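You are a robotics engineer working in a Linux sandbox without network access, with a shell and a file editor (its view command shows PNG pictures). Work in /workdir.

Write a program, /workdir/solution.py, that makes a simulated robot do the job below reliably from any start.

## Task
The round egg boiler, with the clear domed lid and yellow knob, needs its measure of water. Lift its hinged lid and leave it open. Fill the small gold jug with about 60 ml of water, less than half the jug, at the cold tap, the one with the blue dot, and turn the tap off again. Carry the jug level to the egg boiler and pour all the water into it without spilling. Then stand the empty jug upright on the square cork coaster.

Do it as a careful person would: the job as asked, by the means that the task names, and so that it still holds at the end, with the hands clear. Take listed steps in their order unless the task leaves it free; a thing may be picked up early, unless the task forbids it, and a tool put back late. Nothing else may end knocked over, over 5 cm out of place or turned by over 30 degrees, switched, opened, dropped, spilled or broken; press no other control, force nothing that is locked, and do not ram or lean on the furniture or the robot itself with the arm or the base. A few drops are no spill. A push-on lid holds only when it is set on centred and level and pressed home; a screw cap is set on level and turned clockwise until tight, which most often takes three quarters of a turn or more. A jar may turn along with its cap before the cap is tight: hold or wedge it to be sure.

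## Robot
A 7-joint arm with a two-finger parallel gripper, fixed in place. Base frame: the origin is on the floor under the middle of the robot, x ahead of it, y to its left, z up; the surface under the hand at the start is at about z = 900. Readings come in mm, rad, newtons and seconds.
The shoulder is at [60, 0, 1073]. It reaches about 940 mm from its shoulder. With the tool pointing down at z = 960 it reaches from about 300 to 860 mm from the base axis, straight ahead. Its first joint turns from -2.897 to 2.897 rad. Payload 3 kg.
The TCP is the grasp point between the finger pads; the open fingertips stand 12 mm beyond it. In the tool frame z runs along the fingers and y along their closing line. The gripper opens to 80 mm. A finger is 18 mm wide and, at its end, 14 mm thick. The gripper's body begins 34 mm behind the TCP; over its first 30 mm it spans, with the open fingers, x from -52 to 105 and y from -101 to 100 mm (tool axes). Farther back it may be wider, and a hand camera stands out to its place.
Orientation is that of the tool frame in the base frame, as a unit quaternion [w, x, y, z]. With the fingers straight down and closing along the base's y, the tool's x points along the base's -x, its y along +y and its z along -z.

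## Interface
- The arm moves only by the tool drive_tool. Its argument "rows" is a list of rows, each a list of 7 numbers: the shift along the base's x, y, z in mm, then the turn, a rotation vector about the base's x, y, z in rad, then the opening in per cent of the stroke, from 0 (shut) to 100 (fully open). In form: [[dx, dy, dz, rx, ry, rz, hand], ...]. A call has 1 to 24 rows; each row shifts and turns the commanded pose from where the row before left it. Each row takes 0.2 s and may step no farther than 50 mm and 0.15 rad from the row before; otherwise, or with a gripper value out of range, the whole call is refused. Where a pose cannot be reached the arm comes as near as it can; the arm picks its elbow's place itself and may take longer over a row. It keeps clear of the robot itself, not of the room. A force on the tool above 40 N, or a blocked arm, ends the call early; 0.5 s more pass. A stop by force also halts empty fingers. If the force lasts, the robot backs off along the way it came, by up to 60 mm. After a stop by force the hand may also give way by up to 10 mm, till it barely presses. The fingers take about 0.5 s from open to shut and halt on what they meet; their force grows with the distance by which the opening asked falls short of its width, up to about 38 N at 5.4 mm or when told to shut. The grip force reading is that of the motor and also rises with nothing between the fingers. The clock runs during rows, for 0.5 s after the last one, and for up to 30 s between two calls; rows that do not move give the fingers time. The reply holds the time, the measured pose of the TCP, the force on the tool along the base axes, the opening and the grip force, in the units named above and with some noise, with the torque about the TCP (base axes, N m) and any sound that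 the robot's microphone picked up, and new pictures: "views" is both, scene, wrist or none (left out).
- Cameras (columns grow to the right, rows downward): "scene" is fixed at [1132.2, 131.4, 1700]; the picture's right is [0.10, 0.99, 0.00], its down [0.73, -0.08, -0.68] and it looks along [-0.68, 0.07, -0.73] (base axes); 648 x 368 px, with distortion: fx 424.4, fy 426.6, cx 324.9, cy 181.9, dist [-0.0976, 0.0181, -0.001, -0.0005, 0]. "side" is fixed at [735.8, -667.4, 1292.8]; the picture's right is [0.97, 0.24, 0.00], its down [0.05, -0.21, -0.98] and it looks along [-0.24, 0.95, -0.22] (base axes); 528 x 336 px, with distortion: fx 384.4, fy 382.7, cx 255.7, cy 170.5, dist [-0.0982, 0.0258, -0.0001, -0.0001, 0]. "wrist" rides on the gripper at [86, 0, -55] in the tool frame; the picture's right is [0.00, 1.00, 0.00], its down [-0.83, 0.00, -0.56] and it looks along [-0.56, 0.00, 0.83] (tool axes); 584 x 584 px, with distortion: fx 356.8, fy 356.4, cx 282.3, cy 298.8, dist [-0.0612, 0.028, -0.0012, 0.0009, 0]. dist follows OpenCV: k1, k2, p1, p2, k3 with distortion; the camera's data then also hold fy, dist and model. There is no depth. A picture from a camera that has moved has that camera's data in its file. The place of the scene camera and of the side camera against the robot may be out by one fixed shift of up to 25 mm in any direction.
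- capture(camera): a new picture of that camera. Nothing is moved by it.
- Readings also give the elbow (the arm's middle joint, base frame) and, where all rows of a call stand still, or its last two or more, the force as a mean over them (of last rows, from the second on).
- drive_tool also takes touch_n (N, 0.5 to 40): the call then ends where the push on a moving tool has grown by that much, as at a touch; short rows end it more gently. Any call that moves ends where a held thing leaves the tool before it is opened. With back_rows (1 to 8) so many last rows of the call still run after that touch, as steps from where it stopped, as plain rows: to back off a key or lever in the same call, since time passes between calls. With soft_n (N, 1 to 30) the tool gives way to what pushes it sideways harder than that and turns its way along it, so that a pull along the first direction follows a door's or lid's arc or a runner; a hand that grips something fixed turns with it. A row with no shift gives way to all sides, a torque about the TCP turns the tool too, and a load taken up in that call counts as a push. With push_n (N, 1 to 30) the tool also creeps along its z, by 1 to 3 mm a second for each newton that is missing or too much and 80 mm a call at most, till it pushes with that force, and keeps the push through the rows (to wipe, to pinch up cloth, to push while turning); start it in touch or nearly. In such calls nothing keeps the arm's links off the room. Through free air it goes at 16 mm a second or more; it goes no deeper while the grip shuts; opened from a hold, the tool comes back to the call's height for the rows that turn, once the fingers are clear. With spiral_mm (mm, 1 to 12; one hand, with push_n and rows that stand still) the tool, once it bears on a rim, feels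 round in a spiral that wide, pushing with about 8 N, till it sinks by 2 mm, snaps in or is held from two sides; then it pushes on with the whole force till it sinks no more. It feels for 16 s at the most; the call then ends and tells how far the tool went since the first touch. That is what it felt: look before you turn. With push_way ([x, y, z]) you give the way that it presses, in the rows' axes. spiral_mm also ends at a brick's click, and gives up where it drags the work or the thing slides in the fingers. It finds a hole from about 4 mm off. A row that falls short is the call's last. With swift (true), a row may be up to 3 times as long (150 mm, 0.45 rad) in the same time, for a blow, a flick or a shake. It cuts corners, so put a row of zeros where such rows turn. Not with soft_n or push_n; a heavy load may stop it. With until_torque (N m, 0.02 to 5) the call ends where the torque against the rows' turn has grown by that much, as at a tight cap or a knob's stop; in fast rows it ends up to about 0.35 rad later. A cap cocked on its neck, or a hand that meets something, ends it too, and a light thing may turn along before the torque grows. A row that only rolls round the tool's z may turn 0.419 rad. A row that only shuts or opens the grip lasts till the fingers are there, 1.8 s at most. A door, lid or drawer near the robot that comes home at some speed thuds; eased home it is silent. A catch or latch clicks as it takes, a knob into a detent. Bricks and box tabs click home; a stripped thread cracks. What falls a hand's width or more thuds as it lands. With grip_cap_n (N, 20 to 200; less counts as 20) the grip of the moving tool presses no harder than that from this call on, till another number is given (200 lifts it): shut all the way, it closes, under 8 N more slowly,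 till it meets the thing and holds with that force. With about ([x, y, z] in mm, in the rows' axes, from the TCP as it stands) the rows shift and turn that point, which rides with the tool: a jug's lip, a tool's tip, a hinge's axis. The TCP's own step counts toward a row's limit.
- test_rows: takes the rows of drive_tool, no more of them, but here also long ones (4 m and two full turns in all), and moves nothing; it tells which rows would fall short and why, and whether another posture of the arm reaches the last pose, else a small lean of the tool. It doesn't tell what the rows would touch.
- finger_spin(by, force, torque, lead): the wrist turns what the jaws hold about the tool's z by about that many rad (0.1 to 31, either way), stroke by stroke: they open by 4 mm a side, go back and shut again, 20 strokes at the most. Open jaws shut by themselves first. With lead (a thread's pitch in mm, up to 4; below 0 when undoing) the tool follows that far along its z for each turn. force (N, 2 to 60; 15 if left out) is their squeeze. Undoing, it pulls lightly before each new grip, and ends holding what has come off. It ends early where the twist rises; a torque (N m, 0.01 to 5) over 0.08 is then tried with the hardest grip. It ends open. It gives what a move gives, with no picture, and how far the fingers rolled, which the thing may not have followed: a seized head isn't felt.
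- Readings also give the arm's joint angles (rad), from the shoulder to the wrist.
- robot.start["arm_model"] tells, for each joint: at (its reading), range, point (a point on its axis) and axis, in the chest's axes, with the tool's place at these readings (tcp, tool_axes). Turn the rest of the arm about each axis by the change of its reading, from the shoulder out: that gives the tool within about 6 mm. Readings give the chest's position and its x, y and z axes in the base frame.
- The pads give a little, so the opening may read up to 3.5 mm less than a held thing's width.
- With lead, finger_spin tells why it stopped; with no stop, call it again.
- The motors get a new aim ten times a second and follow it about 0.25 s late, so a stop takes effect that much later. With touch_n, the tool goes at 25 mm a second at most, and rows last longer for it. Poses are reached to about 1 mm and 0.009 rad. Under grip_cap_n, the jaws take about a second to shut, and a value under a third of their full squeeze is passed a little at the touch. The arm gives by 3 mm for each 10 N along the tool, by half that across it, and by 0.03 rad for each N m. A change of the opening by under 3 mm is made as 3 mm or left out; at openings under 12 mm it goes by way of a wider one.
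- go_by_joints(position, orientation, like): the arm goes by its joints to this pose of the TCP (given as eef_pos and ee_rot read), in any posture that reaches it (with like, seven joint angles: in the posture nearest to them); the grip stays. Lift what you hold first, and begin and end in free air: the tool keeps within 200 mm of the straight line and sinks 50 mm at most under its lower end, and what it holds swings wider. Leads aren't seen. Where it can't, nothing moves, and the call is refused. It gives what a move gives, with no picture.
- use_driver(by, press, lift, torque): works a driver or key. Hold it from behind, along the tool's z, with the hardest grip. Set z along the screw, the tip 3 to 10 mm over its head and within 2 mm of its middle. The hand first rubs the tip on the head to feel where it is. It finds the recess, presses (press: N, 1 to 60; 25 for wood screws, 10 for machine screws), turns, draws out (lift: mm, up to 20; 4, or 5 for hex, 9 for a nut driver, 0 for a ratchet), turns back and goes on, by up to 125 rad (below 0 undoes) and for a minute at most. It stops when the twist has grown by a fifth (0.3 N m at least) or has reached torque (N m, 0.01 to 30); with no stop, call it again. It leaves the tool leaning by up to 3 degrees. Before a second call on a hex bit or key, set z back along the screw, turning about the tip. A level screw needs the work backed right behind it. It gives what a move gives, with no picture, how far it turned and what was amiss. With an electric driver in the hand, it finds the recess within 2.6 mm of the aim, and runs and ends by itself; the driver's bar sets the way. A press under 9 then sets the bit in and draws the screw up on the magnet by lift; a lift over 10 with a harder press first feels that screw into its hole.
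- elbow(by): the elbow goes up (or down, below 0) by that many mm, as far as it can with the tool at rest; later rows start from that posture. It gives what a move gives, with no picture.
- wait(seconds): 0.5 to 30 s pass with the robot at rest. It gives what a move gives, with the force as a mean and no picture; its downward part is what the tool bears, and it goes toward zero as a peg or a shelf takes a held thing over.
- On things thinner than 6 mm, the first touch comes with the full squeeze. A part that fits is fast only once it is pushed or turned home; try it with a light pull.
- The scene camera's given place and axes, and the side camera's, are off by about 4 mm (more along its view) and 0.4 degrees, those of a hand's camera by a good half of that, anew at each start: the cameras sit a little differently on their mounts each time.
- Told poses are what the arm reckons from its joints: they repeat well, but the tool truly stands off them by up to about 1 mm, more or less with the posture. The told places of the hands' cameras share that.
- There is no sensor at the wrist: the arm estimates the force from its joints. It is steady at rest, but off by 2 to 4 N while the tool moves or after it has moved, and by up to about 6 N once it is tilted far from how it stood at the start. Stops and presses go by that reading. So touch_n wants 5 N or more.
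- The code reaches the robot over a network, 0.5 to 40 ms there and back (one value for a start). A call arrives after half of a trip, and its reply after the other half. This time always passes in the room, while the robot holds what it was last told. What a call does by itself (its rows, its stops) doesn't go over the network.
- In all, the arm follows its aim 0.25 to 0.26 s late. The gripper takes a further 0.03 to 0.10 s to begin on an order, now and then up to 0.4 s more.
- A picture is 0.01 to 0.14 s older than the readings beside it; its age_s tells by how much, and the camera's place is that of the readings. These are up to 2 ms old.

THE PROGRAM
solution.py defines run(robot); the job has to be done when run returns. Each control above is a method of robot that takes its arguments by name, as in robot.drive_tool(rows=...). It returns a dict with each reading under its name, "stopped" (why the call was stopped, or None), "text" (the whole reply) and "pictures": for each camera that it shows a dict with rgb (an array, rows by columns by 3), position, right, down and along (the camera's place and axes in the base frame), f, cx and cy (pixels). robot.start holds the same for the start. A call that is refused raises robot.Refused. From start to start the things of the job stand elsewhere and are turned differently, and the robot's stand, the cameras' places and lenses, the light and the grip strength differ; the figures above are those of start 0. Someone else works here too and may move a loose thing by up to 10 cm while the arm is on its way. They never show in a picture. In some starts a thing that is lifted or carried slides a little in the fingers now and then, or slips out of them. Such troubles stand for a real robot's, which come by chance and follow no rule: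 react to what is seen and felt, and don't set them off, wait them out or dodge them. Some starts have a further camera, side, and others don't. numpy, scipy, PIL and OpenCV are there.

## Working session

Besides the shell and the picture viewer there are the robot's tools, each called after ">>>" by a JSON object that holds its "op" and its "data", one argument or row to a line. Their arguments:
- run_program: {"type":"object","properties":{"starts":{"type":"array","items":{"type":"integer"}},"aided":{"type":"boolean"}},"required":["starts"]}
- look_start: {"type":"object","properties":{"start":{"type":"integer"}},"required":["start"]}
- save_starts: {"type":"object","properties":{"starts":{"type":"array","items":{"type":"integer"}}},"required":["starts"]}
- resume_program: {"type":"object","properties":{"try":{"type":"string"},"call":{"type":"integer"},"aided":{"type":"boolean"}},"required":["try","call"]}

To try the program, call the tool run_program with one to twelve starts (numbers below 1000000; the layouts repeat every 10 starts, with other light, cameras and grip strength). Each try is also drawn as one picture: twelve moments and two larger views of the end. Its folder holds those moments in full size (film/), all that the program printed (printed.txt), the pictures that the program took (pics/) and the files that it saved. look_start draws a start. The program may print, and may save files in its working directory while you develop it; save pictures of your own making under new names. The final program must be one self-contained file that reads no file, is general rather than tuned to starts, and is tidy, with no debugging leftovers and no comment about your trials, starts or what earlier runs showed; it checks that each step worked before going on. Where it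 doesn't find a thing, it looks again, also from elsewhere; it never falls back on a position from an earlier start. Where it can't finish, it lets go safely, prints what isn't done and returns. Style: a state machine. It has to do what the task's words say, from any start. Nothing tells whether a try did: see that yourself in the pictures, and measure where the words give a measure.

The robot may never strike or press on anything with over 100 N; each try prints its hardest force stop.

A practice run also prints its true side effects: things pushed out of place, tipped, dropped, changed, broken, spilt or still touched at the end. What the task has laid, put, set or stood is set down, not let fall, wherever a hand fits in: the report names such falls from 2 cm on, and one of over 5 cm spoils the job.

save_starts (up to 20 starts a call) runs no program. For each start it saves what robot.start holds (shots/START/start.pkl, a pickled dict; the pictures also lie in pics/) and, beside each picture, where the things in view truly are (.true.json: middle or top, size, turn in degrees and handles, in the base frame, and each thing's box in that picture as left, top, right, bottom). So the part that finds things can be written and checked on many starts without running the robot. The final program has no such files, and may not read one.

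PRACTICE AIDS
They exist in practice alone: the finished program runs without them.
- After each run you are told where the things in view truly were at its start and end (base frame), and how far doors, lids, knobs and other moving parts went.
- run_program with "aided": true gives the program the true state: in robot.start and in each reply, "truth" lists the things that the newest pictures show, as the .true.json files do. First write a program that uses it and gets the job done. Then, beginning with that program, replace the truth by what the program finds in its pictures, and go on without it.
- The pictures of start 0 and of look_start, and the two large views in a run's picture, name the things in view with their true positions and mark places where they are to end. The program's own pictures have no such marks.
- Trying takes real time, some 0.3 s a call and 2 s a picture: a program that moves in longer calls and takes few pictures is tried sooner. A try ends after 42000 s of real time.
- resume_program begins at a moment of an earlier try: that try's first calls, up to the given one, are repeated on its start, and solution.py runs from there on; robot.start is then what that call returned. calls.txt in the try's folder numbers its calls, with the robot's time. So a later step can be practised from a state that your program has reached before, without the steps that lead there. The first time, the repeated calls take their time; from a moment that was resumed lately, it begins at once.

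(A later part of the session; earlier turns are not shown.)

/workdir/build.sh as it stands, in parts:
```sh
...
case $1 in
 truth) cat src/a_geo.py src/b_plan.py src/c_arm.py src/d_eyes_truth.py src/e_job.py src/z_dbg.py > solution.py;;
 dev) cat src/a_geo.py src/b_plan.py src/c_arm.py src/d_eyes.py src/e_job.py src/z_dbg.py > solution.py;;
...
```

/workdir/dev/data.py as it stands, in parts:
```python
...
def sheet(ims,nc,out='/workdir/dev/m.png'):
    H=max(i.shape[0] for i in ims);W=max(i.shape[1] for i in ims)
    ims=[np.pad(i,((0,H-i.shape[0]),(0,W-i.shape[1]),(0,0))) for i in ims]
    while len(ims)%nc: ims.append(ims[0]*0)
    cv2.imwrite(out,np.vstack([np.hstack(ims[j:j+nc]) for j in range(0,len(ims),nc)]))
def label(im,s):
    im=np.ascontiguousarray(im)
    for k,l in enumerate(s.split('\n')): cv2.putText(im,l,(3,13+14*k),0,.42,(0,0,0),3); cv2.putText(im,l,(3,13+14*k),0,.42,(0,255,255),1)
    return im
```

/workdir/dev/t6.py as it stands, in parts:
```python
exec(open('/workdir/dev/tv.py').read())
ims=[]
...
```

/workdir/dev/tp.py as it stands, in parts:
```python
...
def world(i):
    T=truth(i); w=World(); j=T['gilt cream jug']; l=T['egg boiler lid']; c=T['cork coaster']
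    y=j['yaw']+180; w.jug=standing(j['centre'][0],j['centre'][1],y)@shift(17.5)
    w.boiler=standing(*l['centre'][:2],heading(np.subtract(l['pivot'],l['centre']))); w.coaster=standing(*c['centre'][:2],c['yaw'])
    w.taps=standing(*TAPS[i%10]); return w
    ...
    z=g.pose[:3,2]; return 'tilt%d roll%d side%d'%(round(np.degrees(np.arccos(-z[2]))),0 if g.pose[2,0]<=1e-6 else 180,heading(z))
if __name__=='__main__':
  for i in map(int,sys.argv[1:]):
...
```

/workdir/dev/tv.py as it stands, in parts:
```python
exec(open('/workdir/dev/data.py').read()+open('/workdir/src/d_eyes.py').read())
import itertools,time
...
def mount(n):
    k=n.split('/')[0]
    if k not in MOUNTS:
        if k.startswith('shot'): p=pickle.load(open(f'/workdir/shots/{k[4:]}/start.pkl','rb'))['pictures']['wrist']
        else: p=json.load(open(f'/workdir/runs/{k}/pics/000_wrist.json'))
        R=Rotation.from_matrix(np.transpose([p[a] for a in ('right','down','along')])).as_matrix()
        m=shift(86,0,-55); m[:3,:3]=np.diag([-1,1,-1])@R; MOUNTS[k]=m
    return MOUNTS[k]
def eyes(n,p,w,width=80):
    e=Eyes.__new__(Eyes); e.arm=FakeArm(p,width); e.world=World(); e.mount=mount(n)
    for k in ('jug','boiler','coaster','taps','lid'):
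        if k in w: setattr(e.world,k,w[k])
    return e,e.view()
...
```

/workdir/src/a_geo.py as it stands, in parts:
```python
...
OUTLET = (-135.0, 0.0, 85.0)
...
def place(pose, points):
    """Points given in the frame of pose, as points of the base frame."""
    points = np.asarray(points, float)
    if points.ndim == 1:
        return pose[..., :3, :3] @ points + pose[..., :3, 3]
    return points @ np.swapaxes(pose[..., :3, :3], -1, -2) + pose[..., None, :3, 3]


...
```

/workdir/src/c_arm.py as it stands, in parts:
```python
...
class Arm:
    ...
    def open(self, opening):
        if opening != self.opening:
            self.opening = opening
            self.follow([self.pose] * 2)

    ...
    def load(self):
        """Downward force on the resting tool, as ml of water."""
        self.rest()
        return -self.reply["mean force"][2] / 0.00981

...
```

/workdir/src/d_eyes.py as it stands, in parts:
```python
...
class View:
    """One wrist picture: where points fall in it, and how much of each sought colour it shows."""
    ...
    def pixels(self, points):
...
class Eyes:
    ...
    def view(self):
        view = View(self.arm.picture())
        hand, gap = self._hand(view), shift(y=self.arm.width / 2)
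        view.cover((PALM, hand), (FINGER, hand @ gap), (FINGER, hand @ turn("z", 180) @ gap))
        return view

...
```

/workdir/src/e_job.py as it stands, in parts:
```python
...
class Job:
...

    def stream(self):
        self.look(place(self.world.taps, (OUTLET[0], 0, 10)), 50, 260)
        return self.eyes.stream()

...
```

>>> {"op": "run_program", "data": {
  "starts": [31,35,37,38,30,33],
  "aided": true
}}

```text
start 31: the program ran to its end; ended at 259 s after 192 calls; force stops 0; side effects: none; picture: runs/020_start31/film.png
truly, at the start (base frame, mm): egg boiler lid middle [365.0, 616.0, 1014.0], turned to -0.0 degrees (shut 0.0, open 95.0); gilt cream jug middle [468.0, 423.0, 943.0], turned -60.0 degrees; egg boiler middle [366.0, 612.0, 935.0], turned 12.0 degrees; cork coaster middle [316.0, 428.0, 902.0], turned -166.0 degrees; egg boiler switch middle [373.0, 518.0, 932.0], turned to 0.0 degrees (shut 0.0, open 18.0)
truly, at the end (base frame, mm): egg boiler lid middle [339.0, 752.0, 1059.0], turned to 93.6 degrees (shut 0.0, open 95.0); gilt cream jug middle [468.0, 423.0, 943.0], turned -60.0 degrees; egg boiler middle [365.0, 612.0, 935.0], turned 10.0 degrees; cork coaster middle [316.0, 428.0, 902.0], turned -166.0 degrees; cold tap middle [100.0, 805.0, 1035.0], turned to -0.0 degrees (shut 0.0, open 90.0); hot tap middle [-90.0, 811.0, 1035.0], turned to 0.0 degrees (shut 0.0, open 90.0); egg boiler switch middle [369.0, 518.0, 932.0], turned to 0.0 degrees (shut 0.0, open 18.0); egg boiler cord middle [410.0, 769.0, 934.0]; sink plug middle [-190.0, 820.0, 918.0], turned 90.0 degrees; egg boiler plug middle [415.0, 810.0, 921.0], turned 86.0 degrees
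truly, parts that move: egg boiler lid turns from 0 (shut) to 95 (open) degrees: -0 at the start, -0 to 93.6 on the way, 93.6 at the end; egg boiler switch turns from 0 (shut) to 18 (open) degrees: 0 at the start, 0 to 0 on the way, 0 at the end; cold tap turns from 0 (shut) to 90 (open) degrees: 0 at the start, 0 to 26.7 on the way, -0 at the end; hot tap turns from 0 (shut) to 90 (open) degrees: 0 at the start, 0 to 0 on the way, 0 at the end; third net curtain turns from -4 (shut) to 80 (open) degrees: -0 at the start, -0 to -0 on the way, -0 at the end; soap drawer slides from 0 (shut) to 180 (open) mm: 0 at the start, 0 to 0 on the way, 0 at the end; round mirror turns from -25 (shut) to 15 (open) degrees: -0 at the start, -0 to -0 on the way, -0 at the end; washer programme dial turns from 0 (shut) to 225 (open) degrees: -0 at the start, -0 to -0 on the way, -0 at the end
[0 survey] (taps off 7mm -0deg) [10 open_lid] lid 0/-0.0 [30 open_lid] lid 45/46.3 [51 open_lid] lid 92/93.6 [55 open_tap] stream False lever 9.5/7.3 [85 open_tap] stream False lever 12.0/9.7 [104 open_tap] stream False lever 14.5/12.0 [123 open_tap] stream False lever 17.0/14.1 [142 open_tap] stream False lever 19.5/17.0 [161 open_tap] stream False lever 22.0/19.5 [179 open_tap] stream False lever 24.5/21.6 [198 open_tap] stream False lever 27.0/24.3 [218 open_tap] stream False lever 29.5/26.7 [237 give_up] [237 shut_tap] stream False lever 0.0/-0.0 Not done: fill the jug, pour the water, stand the empty jug on the coaster

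start 35: the program ran to its end; ended at 356 s after 259 calls; force stops 0; side effects: none; picture: runs/020_start35/film.png
truly, at the start (base frame, mm): egg boiler lid middle [539.0, 585.0, 1014.0], turned to -0.0 degrees (shut 0.0, open 95.0); gilt cream jug middle [567.0, 387.0, 943.0], turned -32.0 degrees; egg boiler middle [544.0, 584.0, 935.0], turned 77.0 degrees; cork coaster middle [233.0, 386.0, 902.0], turned -90.0 degrees; cold tap middle [50.0, 755.0, 1035.0], turned to 0.0 degrees (shut 0.0, open 90.0); hot tap middle [-140.0, 761.0, 1035.0], turned to 0.0 degrees (shut 0.0, open 90.0)
truly, at the end (base frame, mm): egg boiler lid middle [402.0, 618.0, 1057.0], turned to 95.0 degrees (shut 0.0, open 95.0); gilt cream jug middle [255.0, 389.0, 948.0], turned 6.0 degrees; egg boiler middle [542.0, 586.0, 935.0], turned 77.0 degrees; cork coaster middle [233.0, 386.0, 902.0], turned -90.0 degrees; egg boiler cord middle [397.0, 666.0, 922.0]; egg boiler switch middle [631.0, 554.0, 932.0], turned to 0.0 degrees (shut 0.0, open 18.0); egg boiler plug middle [368.0, 760.0, 920.0], turned 88.0 degrees
truly, parts that move: egg boiler lid turns from 0 (shut) to 95 (open) degrees: -0 at the start, -0 to 95 on the way, 95 at the end; cold tap turns from 0 (shut) to 90 (open) degrees: 0 at the start, 0 to 24.1 on the way, -0 at the end; hot tap turns from 0 (shut) to 90 (open) degrees: 0 at the start, 0 to 0 on the way, 0 at the end; third net curtain turns from -4 (shut) to 80 (open) degrees: -0 at the start, -0 to -0 on the way, -0 at the end; egg boiler switch turns from 0 (shut) to 18 (open) degrees: 0 at the start, 0 to 0 on the way, 0 at the end; round mirror turns from -25 (shut) to 15 (open) degrees: -0 at the start, -0 to -0 on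 the way, -0 at the end; washer programme dial turns from 0 (shut) to 225 (open) degrees: -0 at the start, -0 to -0 on the way, -0 at the end; soap drawer slides from 0 (shut) to 180 (open) mm: 0 at the start, 0 to 0 on the way, 0 at the end
[0 survey] [18 open_lid] lid 0/-0.0 [44 open_lid] lid 93/92.5 [50 open_tap] stream False lever 9.5/9.0 [78 open_tap] stream False lever 12.0/11.5 [97 open_tap] stream False lever 14.5/13.9 [116 open_tap] stream False lever 17.0/16.4 [134 open_tap] stream False lever 19.5/18.9 [153 open_tap] stream False lever 22.0/21.4 [172 open_tap] stream True lever 24.5/24.1 [192 fill_jug] water 109 [21.4 24.5] [238 shut_tap] stream False lever 0.8/-0.0 [266 pour] lid 93/92.5 weighed [34.7 32.6] [344 check] wet False lid 95/95.0 Done: about 109 ml poured.

start 37: the program ran to its end; ended at 336 s after 236 calls; force stops 0; side effects: none; picture: runs/020_start37/film.png
truly, at the start (base frame, mm): egg boiler lid middle [640.0, 354.0, 1014.0], turned to -0.0 degrees (shut 0.0, open 95.0); gilt cream jug middle [469.0, 94.0, 943.0], turned 113.0 degrees; egg boiler middle [637.0, 357.0, 935.0], turned -137.0 degrees; cork coaster middle [385.0, 302.0, 902.0], turned 17.0 degrees
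truly, at the end (base frame, mm): egg boiler lid middle [737.0, 252.0, 1058.0], turned to 94.9 degrees (shut 0.0, open 95.0); gilt cream jug middle [402.0, 289.0, 948.0], turned -47.0 degrees; egg boiler middle [640.0, 359.0, 935.0], turned -138.0 degrees; cork coaster middle [385.0, 302.0, 902.0], turned 17.0 degrees; egg boiler switch middle [585.0, 436.0, 932.0], turned to 0.0 degrees (shut 0.0, open 18.0); egg boiler cord middle [791.0, 353.0, 916.0]; egg boiler plug middle [721.0, 496.0, 922.0], turned 45.0 degrees
truly, parts that move: egg boiler lid turns from 0 (shut) to 95 (open) degrees: -0 at the start, -0 to 94.9 on the way, 94.9 at the end; cold tap turns from 0 (shut) to 90 (open) degrees: 0 at the start, 0 to 19.9 on the way, -0 at the end; hot tap turns from 0 (shut) to 90 (open) degrees: 0 at the start, 0 to 0 on the way, 0 at the end; third net curtain turns from -4 (shut) to 80 (open) degrees: -0 at the start, -0 to -0 on the way, -0 at the end; egg boiler switch turns from 0 (shut) to 18 (open) degrees: 0 at the start, 0 to 0 on the way, 0 at the end; round mirror turns from -25 (shut) to 15 (open) degrees: -0 at the start, -0 to -0 on the way, -0 at the end; soap drawer slides from 0 (shut) to 180 (open) mm: 0 at the start, 0 to 0 on the way, 0 at the end; washer programme dial turns from 0 (shut) to 225 (open) degrees: -0 at the start, -0 to -0 on the way, -0 at the end
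[0 survey] [23 open_lid] lid 0/-0.0 [47 open_lid] lid 56/55.3 [68 open_lid] lid 95/93.6 [72 open_tap] stream False lever 9.5/9.9 [100 open_tap] stream False lever 12.0/12.2 [118 open_tap] stream False lever 14.5/14.7 [138 open_tap] stream False lever 17.0/17.1 [157 open_tap] stream True lever 19.5/19.9 [176 fill_jug] water 83 [16.3 18.3] [221 shut_tap] stream False lever -0.7/-0.0 [248 pour] lid 95/93.6 weighed [344.5 343.5] [324 check] wet False lid 95/94.9 Done: about 83 ml poured.

start 38: the program ran to its end; ended at 352 s after 255 calls; force stops 0; side effects: egg boiler plug tipped; picture: runs/020_start38/film.png
truly, at the start (base frame, mm): egg boiler lid middle [510.0, 603.0, 1014.0], turned to -0.0 degrees (shut 0.0, open 95.0); gilt cream jug middle [684.0, 494.0, 943.0], turned -92.0 degrees; egg boiler middle [510.0, 598.0, 935.0], turned -12.0 degrees; cork coaster middle [464.0, 317.0, 902.0], turned 154.0 degrees
truly, at the end (base frame, mm): egg boiler lid middle [626.0, 723.0, 1062.0], turned to 89.8 degrees (shut 0.0, open 95.0); gilt cream jug middle [478.0, 311.0, 948.0], turned -22.0 degrees; egg boiler middle [547.0, 612.0, 935.0], turned -36.0 degrees; cork coaster middle [464.0, 317.0, 902.0], turned 154.0 degrees; egg boiler switch middle [482.0, 543.0, 932.0], turned to 0.0 degrees (shut 0.0, open 18.0); egg boiler cord middle [669.0, 727.0, 937.0]; egg boiler plug middle [577.0, 786.0, 921.0], turned 53.0 degrees
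truly, parts that move: egg boiler lid turns from 0 (shut) to 95 (open) degrees: -0 at the start, -0 to 95 on the way, 89.8 at the end; egg boiler switch turns from 0 (shut) to 18 (open) degrees: 0 at the start, 0 to 0 on the way, 0 at the end; cold tap turns from 0 (shut) to 90 (open) degrees: 0 at the start, 0 to 20.5 on the way, -0 at the end; hot tap turns from 0 (shut) to 90 (open) degrees: 0 at the start, 0 to 0 on the way, 0 at the end; third net curtain turns from -4 (shut) to 80 (open) degrees: -0 at the start, -0 to -0 on the way, -0 at the end; soap drawer slides from 0 (shut) to 180 (open) mm: 0 at the start, 0 to 0 on the way, 0 at the end; round mirror turns from -25 (shut) to 15 (open) degrees: -0 at the start, -0 to -0 on the way, -0 at the end; second net curtain turns from -4 (shut) to 80 (open) degrees: -0 at the start, -0 to -0 on the way, -0 at the end
[0 survey] [23 open_lid] lid 0/-0.0 [42 open_lid] lid 37/36.6 [66 open_lid] (boiler off 1mm -5deg) lid 90/89.3 [73 open_tap] stream False lever 9.5/8.4 [98 open_tap] stream False lever 12.0/10.7 [116 open_tap] stream False lever 14.5/12.8 [135 open_tap] stream False lever 17.0/15.5 [155 open_tap] stream False lever 19.5/17.7 [174 open_tap] stream True lever 22.0/20.4 [193 fill_jug] water 89 [19.4 17.3] [240 shut_tap] stream False lever 1.4/-0.0 [264 pour] lid 90/89.3 weighed [-16.3 -15.3] [339 check] wet False lid 90/89.7 Done: about 89 ml poured.

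start 30: the program ran to its end; ended at 328 s after 255 calls; force stops 0; side effects: spilled 3 ml or g; picture: runs/020_start30/film.png
truly, at the start (base frame, mm): egg boiler lid middle [733.0, 177.0, 1014.0], turned to -0.0 degrees (shut 0.0, open 95.0); gilt cream jug middle [763.0, -60.0, 943.0], turned -62.0 degrees; egg boiler middle [729.0, 179.0, 935.0], turned -119.0 degrees; cork coaster middle [478.0, 52.0, 902.0], turned 56.0 degrees
truly, at the end (base frame, mm): egg boiler lid middle [855.0, 106.0, 1058.0], turned to 94.4 degrees (shut 0.0, open 95.0); gilt cream jug middle [595.0, -37.0, 943.0], turned -154.0 degrees; egg boiler middle [731.0, 179.0, 935.0], turned -120.0 degrees; cork coaster middle [478.0, 52.0, 902.0], turned 56.0 degrees; cold tap middle [640.0, 499.0, 1035.0], turned to 1.0 degrees (shut 0.0, open 90.0); egg boiler switch middle [657.0, 236.0, 932.0], turned to 0.0 degrees (shut 0.0, open 18.0); hot tap middle [510.0, 637.0, 1035.0], turned to 0.0 degrees (shut 0.0, open 90.0); sink plug middle [445.0, 714.0, 918.0], turned 45.0 degrees; egg boiler plug middle [862.0, 284.0, 922.0], turned 45.0 degrees
truly, parts that move: egg boiler lid turns from 0 (shut) to 95 (open) degrees: -0 at the start, -0 to 94.4 on the way, 94.4 at the end; egg boiler switch turns from 0 (shut) to 18 (open) degrees: 0 at the start, 0 to 0 on the way, 0 at the end; cold tap turns from 0 (shut) to 90 (open) degrees: 0 at the start, 0 to 27.7 on the way, 1 at the end; hot tap turns from 0 (shut) to 90 (open) degrees: 0 at the start, 0 to 0 on the way, 0 at the end; third net curtain turns from -4 (shut) to 80 (open) degrees: -0 at the start, -0 to -0 on the way, -0 at the end; soap drawer slides from 0 (shut) to 180 (open) mm: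 0 at the start, 0 to 0 on the way, 0 at the end; round mirror turns from -25 (shut) to 15 (open) degrees: -0 at the start, -0 to -0 on the way, -0 at the end; washer programme dial turns from 0 (shut) to 225 (open) degrees: -0 at the start, -0 to -0 on the way, -0 at the end
[0 survey] [10 open_lid] lid 0/-0.0 [30 open_lid] lid 44/45.0 [50 open_lid] lid 93/94.4 [55 open_tap] [58 shift_jug] [86 open_tap] stream False lever 9.5/9.9 [109 open_tap] stream False lever 12.0/12.5 [128 open_tap] stream False lever 14.5/14.9 [146 open_tap] stream False lever 17.0/17.3 [165 open_tap] stream False lever 19.5/20.0 [183 open_tap] stream False lever 22.0/22.3 [202 open_tap] stream False lever 24.5/24.5 [221 open_tap] stream True lever 27.0/27.4 [240 fill_jug] fill_jug: the jug has been moved
[251 recover] [251 fill_jug] slid 3/1 fill_jug: no water gets into the jug
[291 recover] [303 give_up] [306 shut_tap] stream False lever 0.0/1.0 Not done: fill the jug, pour the water, stand the empty jug on the coaster

start 33: the program ran to its end; ended at 347 s after 240 calls; force stops 0; side effects: none; picture: runs/020_start33/film.png
truly, at the start (base frame, mm): egg boiler lid middle [565.0, -583.0, 1014.0], turned to -0.0 degrees (shut 0.0, open 95.0); gilt cream jug middle [258.0, -698.0, 943.0], turned -168.0 degrees; egg boiler middle [561.0, -582.0, 935.0], turned -96.0 degrees; cork coaster middle [258.0, -527.0, 902.0], turned 163.0 degrees
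truly, at the end (base frame, mm): egg boiler lid middle [704.0, -600.0, 1057.0], turned to 95.0 degrees (shut 0.0, open 95.0); gilt cream jug middle [268.0, -515.0, 948.0], turned 50.0 degrees; egg boiler middle [561.0, -585.0, 935.0], turned -96.0 degrees; cork coaster middle [258.0, -527.0, 902.0], turned 163.0 degrees; egg boiler switch middle [469.0, -564.0, 932.0], turned to 0.0 degrees (shut 0.0, open 18.0); cold tap middle [705.0, -300.0, 1035.0], turned to -0.0 degrees (shut 0.0, open 90.0); egg boiler plug middle [710.0, -612.0, 921.0], turned 0.0 degrees; egg boiler cord middle [678.0, -679.0, 923.0]; tied bunch of daffodils middle [918.0, -373.0, 1087.0], turned 0.0 degrees
truly, parts that move: egg boiler lid turns from 0 (shut) to 95 (open) degrees: -0 at the start, -0 to 95 on the way, 95 at the end; hot tap turns from 0 (shut) to 90 (open) degrees: 0 at the start, 0 to 0 on the way, 0 at the end; cold tap turns from 0 (shut) to 90 (open) degrees: 0 at the start, 0 to 20.1 on the way, -0 at the end; third net curtain turns from -4 (shut) to 80 (open) degrees: -0 at the start, -0 to -0 on the way, -0 at the end; egg boiler switch turns from 0 (shut) to 18 (open) degrees: 0 at the start, 0 to 0 on the way, 0 at the end; soap drawer slides from 0 (shut) to 180 (open) mm: 0 at the start, 0 to 0 on the way, 0 at the end; round mirror turns from -25 (shut) to 15 (open) degrees: -0 at the start, -0 to -0 on the way, -0 at the end; second net curtain turns from -4 (shut) to 80 (open) degrees: -0 at the start, -0 to -0 on the way, -0 at the end
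[0 survey] [22 open_lid] lid 0/-0.0 [43 open_lid] lid 35/35.0 [67 open_lid] lid 94/95.0 [73 open_tap] stream False lever 9.5/10.1 [99 open_tap] stream False lever 12.0/12.4 [120 open_tap] stream False lever 14.5/15.0 [140 open_tap] stream False lever 17.0/17.4 [161 open_tap] stream True lever 19.5/19.9 [183 fill_jug] water 90 [19.4 18.3] [230 shut_tap] stream False lever -1.4/-0.0 [257 pour] lid 94/95.0 weighed [-9.2 -9.2] [336 check] wet False lid 94/95.0 Done: about 90 ml poured.
```

```bash
cd /workdir; cat > dev/ts.py <<'E'
exec(open('/workdir/dev/tv.py').read())
pat=sys.argv[1]; ims=[]; G=[]
def groups():
    for d in sorted(glob.glob('/workdir/runs/'+pat)):
        fs=sorted(glob.glob(d+'/*_stream.pkl'))
        for k in range(0,len(fs)-2,3): yield d.split('/')[-1],k//3,[pickle.load(open(f,'rb')) for f in fs[k:k+3]]
if __name__=='__main__':
  for n,k,rs in groups():
    lev=[t['now'] for t in rs[0].get('truth',[]) if t['name']=='cold tap']
    if not (k==0 or (lev and lev[0]<2)): continue
    vs=[View(r['pictures']['wrist']) for r in rs]; taps=rs[0]['world']['taps']
    line=vs[0].pixels(place(taps,[(OUTLET[0],0,z) for z in range(100,-160,-1)]))
    along=(line[-1]-line[0])/np.linalg.norm(line[-1]-line[0]); strip=np.float32(line[:,None]+np.arange(-40,41)[:,None]*[-along[1],along[0]])
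    ch=np.ptp([v.grey for v in vs],axis=0)
    S=lambda im: cv2.remap(im,strip,None,cv2.INTER_LINEAR)
    im=np.hstack([cv2.resize(rs[0]['pictures']['wrist']['rgb'][...,::-1],(260,260))]+[S(r['pictures']['wrist']['rgb'])[...,::-1] for r in rs[:2]]+[np.repeat(np.uint8(np.clip(S(ch)*10,0,255))[...,None],3,2)])
    ims.append(label(im,f'{n} {k} lever {lev}'))
  sheet(ims,3)
E
python3 dev/ts.py '020_*'
```

```text
(no output)
```

View /workdir/dev/m.png

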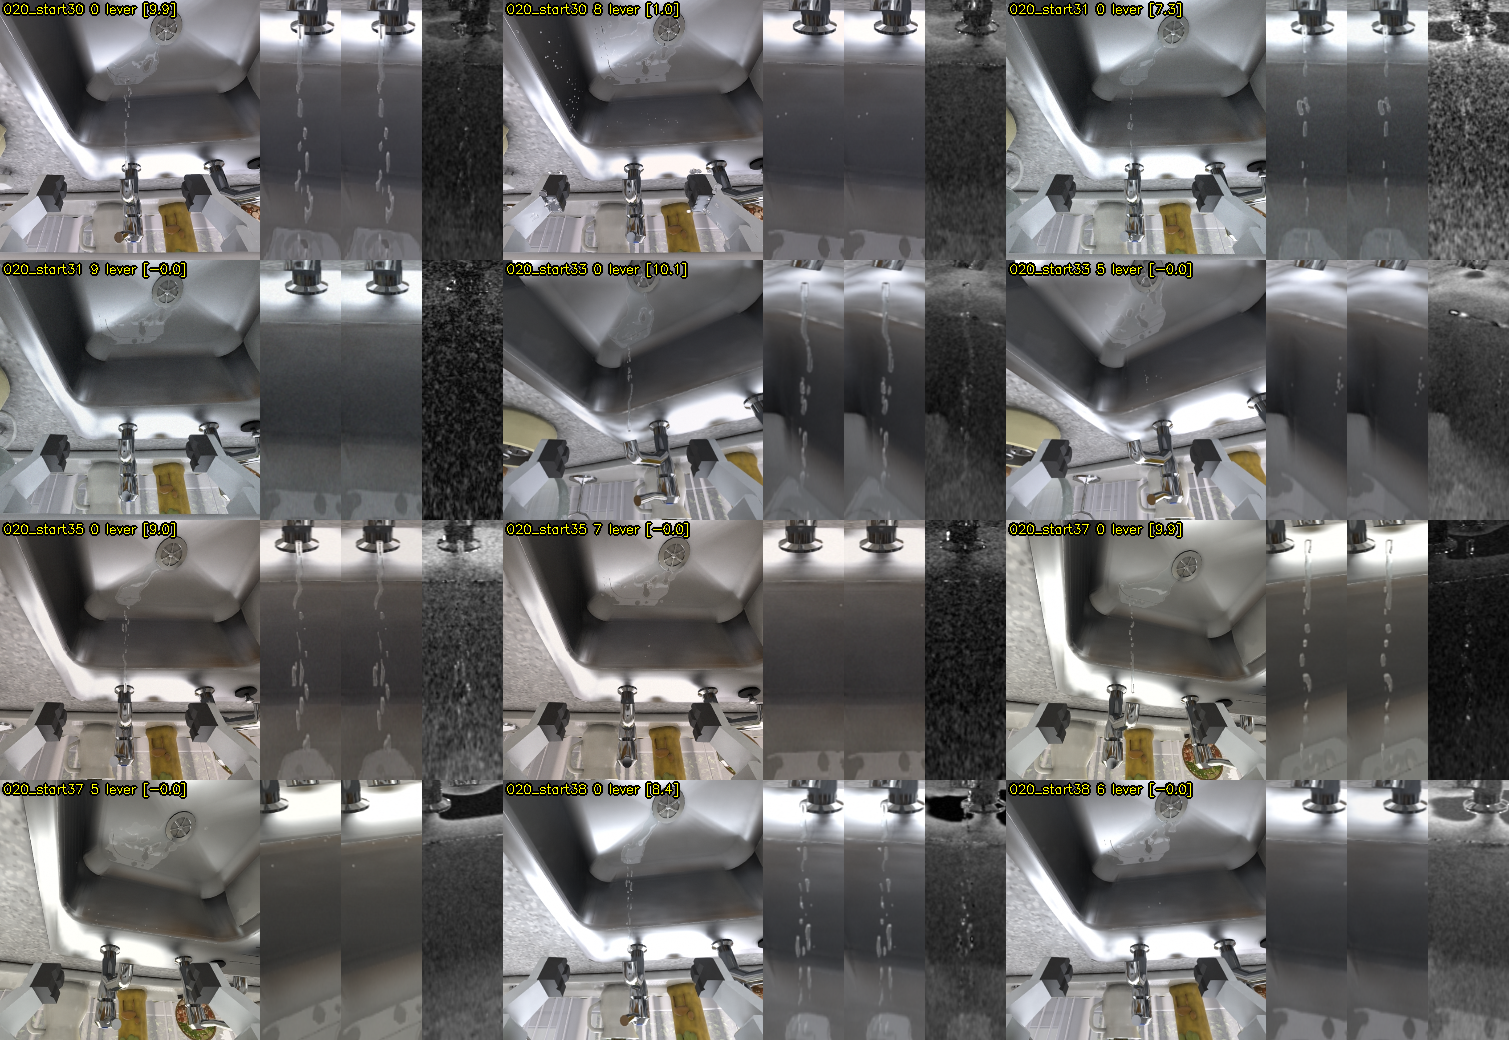

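```bash
cd /workdir; cat > dev/ts2.py <<'E'
exec(open('/workdir/dev/ts.py').read().split("if __name__")[0])
for n,k,rs in groups():
    lev=[t['now'] for t in rs[0].get('truth',[]) if t['name']=='cold tap']
    if k>1 and lev[0]>3: continue
    out=[]
    for r in rs[:2]:
        v=View(r['pictures']['wrist']); taps=r['world']['taps']
        line=v.pixels(place(taps,[(OUTLET[0],0,z) for z in range(30,-100,-1)]))
        along=(line[-1]-line[0])/np.linalg.norm(line[-1]-line[0]); strip=np.float32(line[:,None]+np.arange(-30,31)[:,None]*[-along[1],along[0]])
        g=cv2.blur(cv2.remap(v.grey,strip,None,cv2.INTER_LINEAR),(1,3))
        back=cv2.morphologyEx(g,cv2.MORPH_OPEN,np.ones((1,13),np.uint8))
        ridge=((g-back)/back)[:,14:47].max(1)
        out+=[(ridge>t).mean() for t in (0.08,0.12,0.16)]
    print(n,k,lev,np.array(out))
E
python3 dev/ts2.py '020_*'; cat runs/020_start30/calls.txt | sed -n '185,235p' | tr '\n' ';' | cut -c1-1500; ls runs/020_start30/*.pkl | tail -22 | xargs -n1 basename | tr '\n' ' '; ls runs/020_start38/*.pkl | head -16 | xargs -n1 basename | tr '\n' ' '
```

```text
020_start30 0 [9.9] [0.94 0.92 0.88 0.93 0.92 0.91]
020_start30 1 [12.5] [0.97 0.97 0.96 0.97 0.97 0.96]
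020_start30 8 [1.0] [0.02 0.   0.   0.02 0.   0.  ]
020_start31 0 [7.3] [0.6  0.55 0.53 0.62 0.56 0.55]
020_start31 1 [9.7] [0.82 0.78 0.75 0.82 0.78 0.75]
020_start31 9 [-0.0] [0.02 0.   0.   0.03 0.   0.  ]
020_start33 0 [10.1] [0.98 0.95 0.9  0.98 0.95 0.9 ]
020_start33 1 [12.4] [1.   0.97 0.95 1.   0.96 0.95]
020_start33 5 [-0.0] [0.25 0.08 0.06 0.25 0.11 0.05]
020_start35 0 [9.0] [0.95 0.92 0.91 0.95 0.93 0.91]
020_start35 1 [11.5] [0.84 0.82 0.82 0.85 0.83 0.82]
020_start35 7 [-0.0] [0. 0. 0. 0. 0. 0.]
020_start37 0 [9.9] [0.82 0.77 0.76 0.83 0.78 0.76]
020_start37 1 [12.2] [0.88 0.83 0.82 0.86 0.84 0.82]
020_start37 5 [-0.0] [0. 0. 0. 0. 0. 0.]
020_start38 0 [8.4] [0.89 0.85 0.75 0.88 0.86 0.74]
020_start38 1 [10.7] [0.68 0.65 0.63 0.68 0.65 0.63]
020_start38 6 [-0.0] [0. 0. 0. 0. 0. 0.]
185 241.9 s go_by_joints;186 243.4 s go_by_joints;187 243.4 s capture;188 246.8 s drive_tool;189 248.5 s go_by_joints;190 250.2 s go_by_joints;191 250.9 s drive_tool;192 251.0 s capture;193 252.6 s drive_tool;194 254.4 s go_by_joints;195 256.1 s go_by_joints;196 256.2 s capture;197 259.6 s drive_tool;198 261.2 s go_by_joints;199 262.7 s go_by_joints;200 263.5 s drive_tool;201 263.5 s capture;202 264.8 s drive_tool;203 264.8 s capture;204 265.9 s drive_tool;205 265.9 s capture;206 267.2 s drive_tool;207 267.2 s capture;208 268.6 s drive_tool;209 268.7 s capture;210 271.1 s drive_tool;211 271.2 s capture;212 276.0 s drive_tool;213 276.1 s capture;214 276.9 s drive_tool;215 278.1 s drive_tool;216 278.1 s capture;217 279.4 s drive_tool;218 280.4 s wait;219 281.4 s wait;220 282.5 s wait;221 283.5 s wait;222 284.5 s wait;223 285.6 s wait;224 286.6 s wait;225 287.6 s wait;226 288.7 s wait;227 290.6 s drive_tool;228 290.6 s capture;229 291.8 s drive_tool;230 291.8 s capture;231 296.3 s drive_tool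;232 296.4 s capture;233 297.4 s drive_tool;234 297.5 s capture;235 300.6 s drive_tool;
041_stream.pkl 042_stream.pkl 043_stream.pkl 044_stream.pkl 045_find.pkl 046_confirm.pkl 047_find.pkl 048_confirm.pkl 049_confirm.pkl 050_confirm.pkl 051_confirm.pkl 052_take_jug.pkl 053_move_jug.pkl 054_move_jug.pkl 055_move_jug.pkl 056_move_jug.pkl 057_move_jug.pkl 058_move_jug.pkl 059_move_jug.pkl 060_stream.pkl 061_stream.pkl 062_stream.pkl 000_survey.pkl 001_survey.pkl 002_survey.pkl 003_survey.pkl 004_find.pkl 005_find.pkl 006_confirm.pkl 007_confirm.pkl 008_confirm.pkl 009_confirm.pkl 010_find.pkl 011_find.pkl 012_find.pkl 013_stream.pkl 014_stream.pkl 015_stream.pkl 
```

```bash
cd /workdir; python3 - <<'E'
s=open('src/d_eyes.py').read()
a=s.index('    def stream(self):')
s=s[:a]+'''    def stream(self, view):
        """Whether water runs: it shows as light dashes under the outlet, before the basin's wall."""
        line = view.pixels(place(self.world.taps, [(OUTLET[0], 0, z) for z in range(30, -100, -1)]))
        along = (line[-1] - line[0]) / np.linalg.norm(line[-1] - line[0])
        across = np.arange(-30, 31)[:, None] * [-along[1], along[0]]
        strip = cv2.blur(cv2.remap(view.grey, np.float32(line[:, None] + across), None, cv2.INTER_LINEAR), (1, 3))
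        wall = cv2.morphologyEx(strip, cv2.MORPH_OPEN, np.ones((1, 13), np.uint8))
        return (strip > 1.12 * wall + 1)[:, 14:47].any(1).mean() > 0.3


'''
open('src/d_eyes.py','w').write(s)
s=open('src/e_job.py').read()
s=s.replace('return self.eyes.stream()','return self.eyes.stream(self.eyes.view())')
open('src/e_job.py','w').write(s)
E
cat > dev/pv.py <<'E'
exec(open('/workdir/dev/data.py').read())
nc,sz=int(sys.argv[1]),int(sys.argv[2]); ims=[]
for f in sys.argv[3:]:
    r=pickle.load(open(f,'rb')); T={t['name']:t for t in r.get('truth',[])}
    ims.append(label(cv2.resize(r['pictures']['wrist']['rgb'][...,::-1],(sz,sz),interpolation=cv2.INTER_AREA),f[5:-4]+' t%.0f'%r.get('t',0)))
    j=T.get('gilt cream jug'); b=T.get('egg boiler'); l=T.get('egg boiler lid')
    print(f[5:-4],'w%.1f'%r.get('width',0),j and ('jug',j['centre'],j['yaw'],j['tilt']),b and ('boiler',b['centre'][:2],b['yaw']),l and l['now'])
sheet(ims,nc)
E
python3 dev/pv.py 4 380 runs/020_start30/05[2-9]*.pkl runs/020_start38/00[5-9]*.pkl runs/020_start38/01[0-2]*.pkl
```

```text
020_start30/052_take_jug w11.5 ('jug', [668.0, -23.0, 943.0], -155.0, 0) ('boiler', [731.0, 179.0], -120.0) 94.4
020_start30/053_move_jug w11.5 ('jug', [667.0, -23.0, 1038.0], -155.0, 0) ('boiler', [731.0, 179.0], -120.0) 94.4
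020_start30/054_move_jug w11.5 ('jug', [507.0, 334.0, 986.0], -119.0, 1) ('boiler', [731.0, 179.0], -120.0) 94.4
020_start30/055_move_jug w11.5 ('jug', [508.0, 336.0, 917.0], -119.0, 3) ('boiler', [731.0, 179.0], -120.0) 94.4
020_start30/056_move_jug w11.8 ('jug', [507.0, 335.0, 988.0], -119.0, 3) ('boiler', [731.0, 179.0], -120.0) 94.4
020_start30/057_move_jug w11.8 ('jug', [507.0, 335.0, 979.0], -119.0, 3) ('boiler', [731.0, 179.0], -120.0) 94.4
020_start30/058_move_jug w11.8 ('jug', [591.0, -39.0, 979.0], -153.0, 3) ('boiler', [731.0, 179.0], -120.0) 94.4
020_start30/059_move_jug w11.8 ('jug', [592.0, -39.0, 960.0], -153.0, 3) ('boiler', [731.0, 179.0], -120.0) 94.4
020_start38/005_find w79.9 ('jug', [684.0, 494.0, 943.0], -92.0, 0) ('boiler', [510.0, 598.0], -12.0) -0.0
020_start38/006_confirm w48.0 ('jug', [684.0, 494.0, 943.0], -92.0, 0) ('boiler', [510.0, 598.0], -12.0) -0.0
020_start38/007_confirm w48.0 ('jug', [684.0, 494.0, 943.0], -92.0, 0) ('boiler', [510.0, 598.0], -12.0) -0.0
020_start38/008_confirm w48.0 ('jug', [684.0, 494.0, 943.0], -92.0, 0) ('boiler', [510.0, 598.0], -12.0) -0.0
020_start38/009_confirm w48.0 ('jug', [684.0, 494.0, 943.0], -92.0, 0) ('boiler', [510.0, 598.0], -12.0) -0.0
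020_start38/010_find w79.9 ('jug', [684.0, 494.0, 943.0], -92.0, 0) ('boiler', [508.0, 599.0], -13.0) 36.6
020_start38/011_find w79.9 ('jug', [684.0, 494.0, 943.0], -92.0, 0) ('boiler', [547.0, 612.0], -36.0) 89.3
020_start38/012_find w79.9 ('jug', [684.0, 494.0, 943.0], -92.0, 0) ('boiler', [547.0, 612.0], -36.0) 89.3
```

View /workdir/dev/m.png

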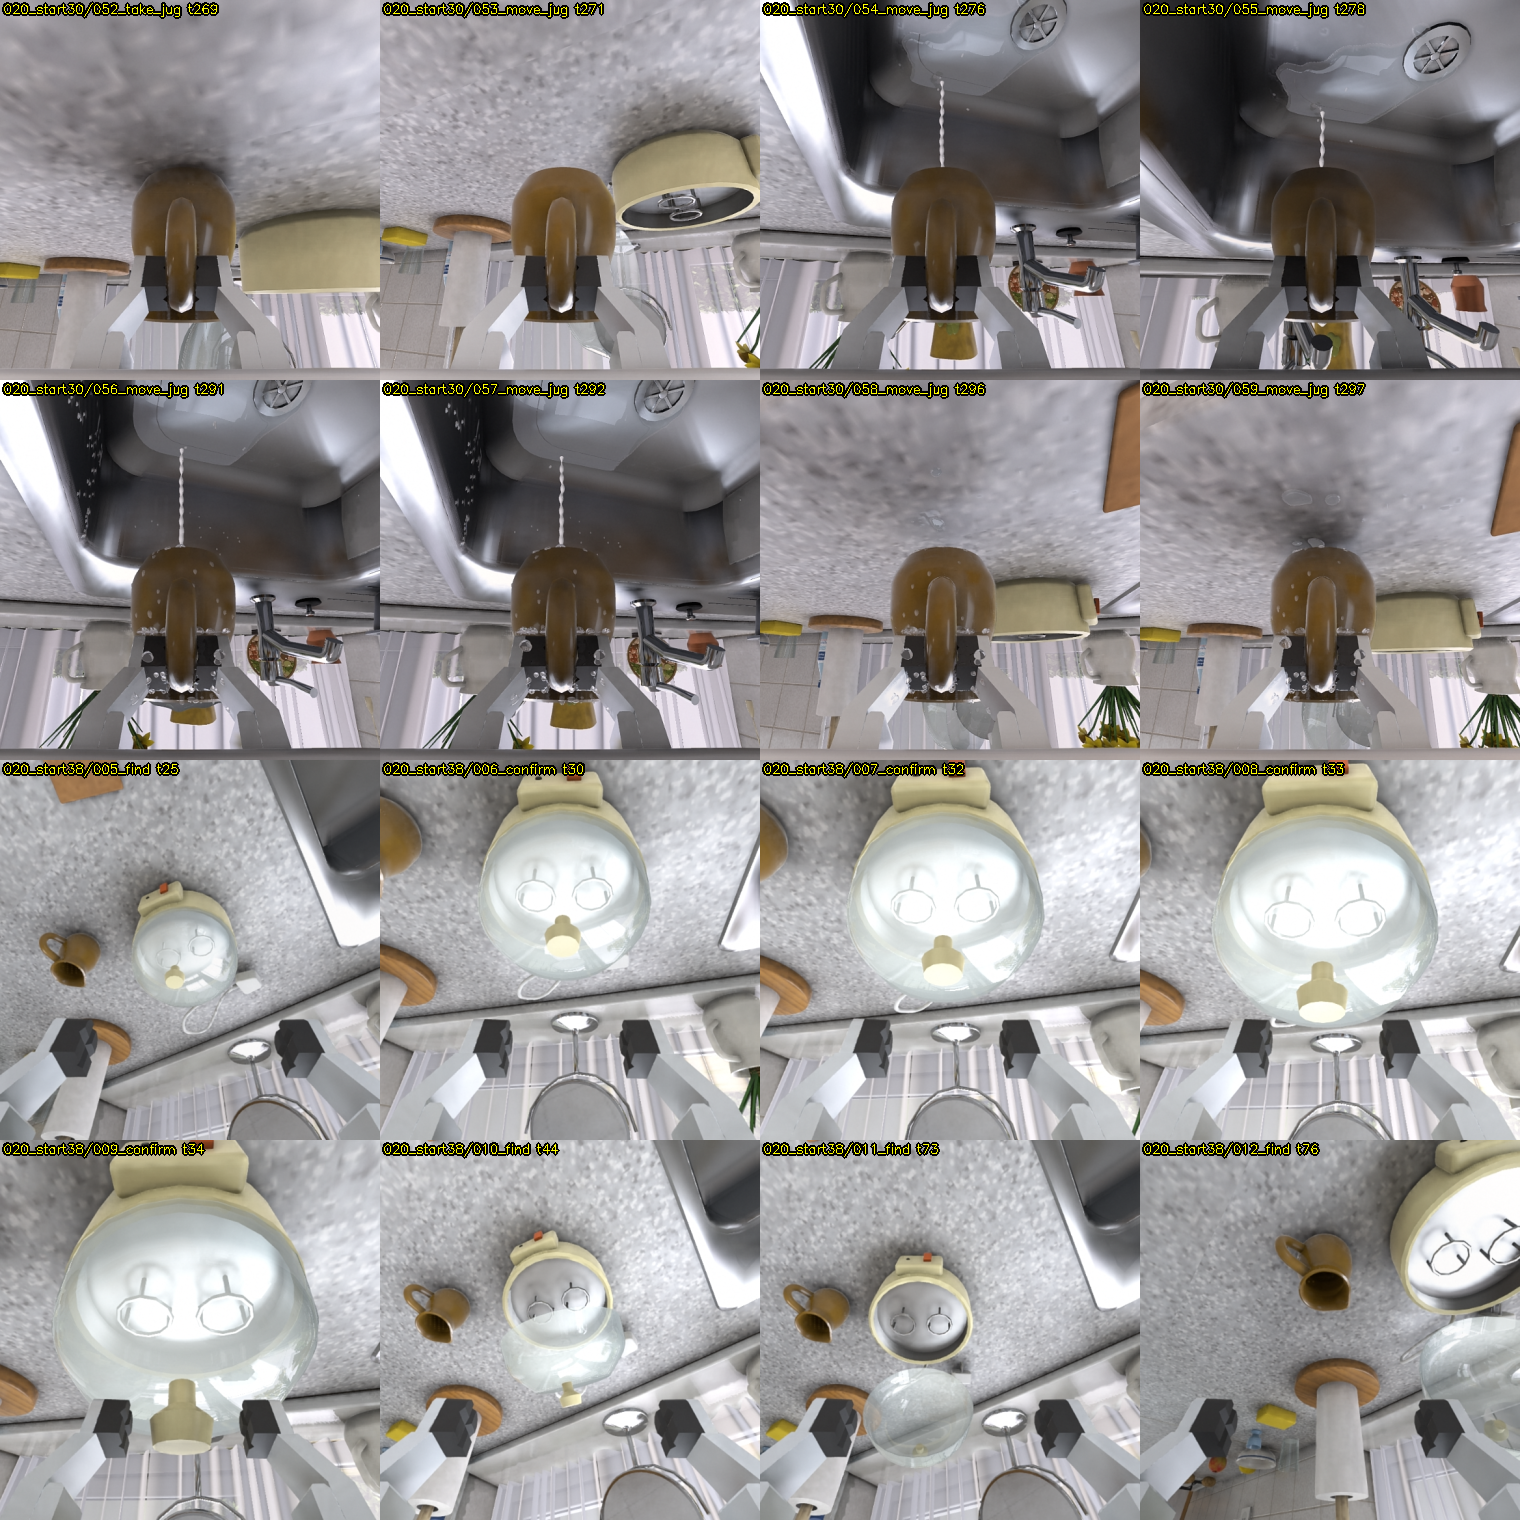

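```bash
cd /workdir; sed -n 24,50p runs/020_start38/calls.txt | tr '\n' ';'; cp src/z_dbg.py /tmp/z_dbg_old.py
cat > /tmp/e.py <<'E'
def run(robot):
    r=robot.start
    print(r['t'],r['eef_pos'],r['force'],r['joint angles'])
    for i in range(12):
        r=robot.wait(seconds=0.5); print(round(r['t'],1),r['mean force'],r['force'],r['torque'],r['eef_pos'])
E
cp /tmp/e.py solution.py
```

```text
24 32.6 s drive_tool;25 32.7 s capture;26 34.0 s drive_tool;27 34.0 s capture;28 36.3 s drive_tool;29 39.2 s drive_tool;30 40.4 s drive_tool;31 41.7 s drive_tool;32 42.8 s drive_tool;33 44.5 s go_by_joints;34 44.5 s capture;35 50.6 s drive_tool;36 52.8 s go_by_joints;37 55.6 s go_by_joints;38 57.0 s go_by_joints;39 62.5 s drive_tool;40 64.9 s drive_tool;41 66.0 s drive_tool;42 67.8 s drive_tool;43 69.8 s go_by_joints;44 71.6 s go_by_joints;45 72.9 s go_by_joints;46 72.9 s capture;47 75.6 s go_by_joints;48 75.7 s capture;49 79.0 s drive_tool;50 81.1 s go_by_joints;
```

>>> {"op": "resume_program", "data": {
  "try": "runs/020_start30",
  "call": 217,
  "aided": true
}}

```text
start 30: the program ran to its end; ended at 292 s after 12 calls; force stops 0; side effects: gilt cream jug is still touched; picture: runs/021_start30/film.png
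truly, at the start (base frame, mm): egg boiler lid middle [733.0, 177.0, 1014.0], turned to -0.0 degrees (shut 0.0, open 95.0); gilt cream jug middle [763.0, -60.0, 943.0], turned -62.0 degrees; egg boiler middle [729.0, 179.0, 935.0], turned -119.0 degrees; cork coaster middle [478.0, 52.0, 902.0], turned 56.0 degrees
truly, at the end (base frame, mm): egg boiler lid middle [855.0, 106.0, 1058.0], turned to 94.4 degrees (shut 0.0, open 95.0); gilt cream jug middle [540.0, 392.0, 917.0], turned -119.0 degrees; egg boiler middle [731.0, 179.0, 935.0], turned -120.0 degrees; cork coaster middle [478.0, 52.0, 902.0], turned 56.0 degrees; cold tap middle [644.0, 496.0, 1035.0], turned to 27.4 degrees (shut 0.0, open 90.0); hot tap middle [510.0, 637.0, 1035.0], turned to 0.0 degrees (shut 0.0, open 90.0); egg boiler plug middle [862.0, 284.0, 922.0], turned 45.0 degrees; sink plug middle [445.0, 714.0, 918.0], turned 45.0 degrees; white flower jug middle [868.0, 592.0, 999.0], turned -77.0 degrees; egg boiler cord middle [920.0, 164.0, 916.0]
truly, parts that move: egg boiler lid turns from 0 (shut) to 95 (open) degrees: -0 at the start, -0 to 94.4 on the way, 94.4 at the end; egg boiler switch turns from 0 (shut) to 18 (open) degrees: 0 at the start, 0 to 0 on the way, 0 at the end; cold tap turns from 0 (shut) to 90 (open) degrees: 0 at the start, 0 to 27.4 on the way, 27.4 at the end; hot tap turns from 0 (shut) to 90 (open) degrees: 0 at the start, 0 to 0 on the way, 0 at the end; third net curtain turns from -4 (shut) to 80 (open) degrees: -0 at the start, -0 to -0 on the way, -0 at the end; soap drawer slides from 0 (shut) to 180 (open) mm: 0 at the start, 0 to 0 on the way, 0 at the end; round mirror turns from -25 (shut) to 15 (open) degrees: -0 at the start, -0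 to -0 on the way, -0 at the end; washer programme dial turns from 0 (shut) to 225 (open) degrees: -0 at the start, -0 to -0 on the way, -0 at the end
279.4 [524.0, 361.7, 943.8] [0.9, -1.2, -3.1] [0.456, 0.208, 0.293, 2.302, 1.18, 0.134, -1.466]
280.4 [0.86, -1.3, -3.45] [0.9, -1.3, -3.6] [0.22, -0.03, 0.24] [523.7, 361.5, 943.6]
281.4 [0.86, -1.29, -3.71] [0.8, -1.3, -3.9] [0.22, -0.05, 0.22] [523.7, 361.5, 943.5]
282.5 [0.84, -1.3, -3.98] [0.8, -1.3, -4.1] [0.2, -0.03, 0.23] [523.7, 361.5, 943.4]
283.5 [0.64, -1.07, -3.67] [0.1, -0.6, -2.5] [0.03, -0.12, 0.15] [524.0, 362.6, 943.4]
284.5 [0.08, -0.68, -2.55] [0.1, -0.7, -2.7] [0.02, -0.09, 0.16] [524.0, 362.5, 943.5]
285.6 [0.1, -0.67, -2.81] [0.1, -0.7, -2.9] [0.0, -0.1, 0.16] [524.0, 362.5, 943.3]
286.6 [0.09, -0.66, -3.03] [0.1, -0.7, -3.2] [0.01, -0.09, 0.16] [524.0, 362.5, 943.2]
287.6 [0.07, -0.64, -3.19] [-0.1, -0.7, -3.2] [0.0, -0.1, 0.15] [524.0, 362.5, 943.2]
288.7 [0.05, -0.62, -3.19] [0.0, -0.7, -3.1] [0.0, -0.1, 0.15] [524.0, 362.5, 943.2]
289.7 [0.05, -0.63, -3.2] [0.1, -0.5, -3.2] [-0.02, -0.1, 0.15] [524.0, 362.5, 943.2]
290.7 [0.03, -0.62, -3.18] [0.0, -0.6, -3.1] [-0.01, -0.1, 0.15] [524.0, 362.5, 943.2]
291.8 [0.02, -0.66, -3.18] [0.0, -0.6, -3.3] [0.0, -0.09, 0.16] [524.0, 362.5, 943.2]
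```

```bash
cd /workdir; cat > solution.py <<'E'
def run(robot):
    r=robot.start
    print(r['t'],r['eef_pos'],r['ee_rot'],r['force'],r['joint angles'])
    for c in ('scene','wrist','side'):
        try: robot.capture(camera=c)
        except robot.Refused: pass
E
```

```text
(no output)
```

>>> {"op": "resume_program", "data": {
  "try": "runs/020_start38",
  "call": 39
}}

```text
start 38: the program ran to its end; ended at 63 s after 3 calls; force stops 0; side effects: egg lid is still touched; picture: runs/022_start38/film.png
truly, at the start (base frame, mm): egg boiler lid middle [510.0, 603.0, 1014.0], turned to -0.0 degrees (shut 0.0, open 95.0); gilt cream jug middle [684.0, 494.0, 943.0], turned -92.0 degrees; egg boiler middle [510.0, 598.0, 935.0], turned -12.0 degrees; cork coaster middle [464.0, 317.0, 902.0], turned 154.0 degrees
truly, at the end (base frame, mm): egg boiler lid middle [532.0, 702.0, 1070.0], turned to 71.3 degrees (shut 0.0, open 95.0); gilt cream jug middle [684.0, 494.0, 943.0], turned -92.0 degrees; egg boiler middle [508.0, 599.0, 935.0], turned -13.0 degrees; cork coaster middle [464.0, 317.0, 902.0], turned 154.0 degrees; egg boiler cord middle [570.0, 754.0, 949.0]; egg boiler switch middle [475.0, 511.0, 932.0], turned to 0.0 degrees (shut 0.0, open 18.0); egg boiler plug middle [462.0, 760.0, 921.0], turned 91.0 degrees; round mirror middle [580.0, 995.0, 1151.0], turned to -0.0 degrees (shut -25.0, open 15.0); cold tap middle [150.0, 755.0, 1035.0], turned to 0.0 degrees (shut 0.0, open 90.0); mirror stand middle [580.0, 995.0, 1041.0], turned 90.0 degrees
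truly, parts that move: egg boiler lid turns from 0 (shut) to 95 (open) degrees: -0 at the start, -0 to 71.3 on the way, 71.3 at the end; egg boiler switch turns from 0 (shut) to 18 (open) degrees: 0 at the start, 0 to 0 on the way, 0 at the end; cold tap turns from 0 (shut) to 90 (open) degrees: 0 at the start, 0 to 0 on the way, 0 at the end; hot tap turns from 0 (shut) to 90 (open) degrees: 0 at the start, 0 to 0 on the way, 0 at the end; third net curtain turns from -4 (shut) to 80 (open) degrees: -0 at the start, -0 to -0 on the way, -0 at the end; soap drawer slides from 0 (shut) to 180 (open) mm: 0 at the start, 0 to 0 on the way, 0 at the end; round mirror turns from -25 (shut) to 15 (open) degrees: -0 at the start, -0 to -0 on the way, -0 at the end; second net curtain turns from -4 (shut) to 80 (open) degrees: -0 at the start, -0 to -0 on the way, -0 at the end
62.5 [512.9, 625.2, 1123.7] [-0.399, 0.581, 0.595, 0.386] [-0.6, 1.0, -2.5] [1.363, 0.471, -0.621, 1.655, 1.733, 0.853, 1.299]
```

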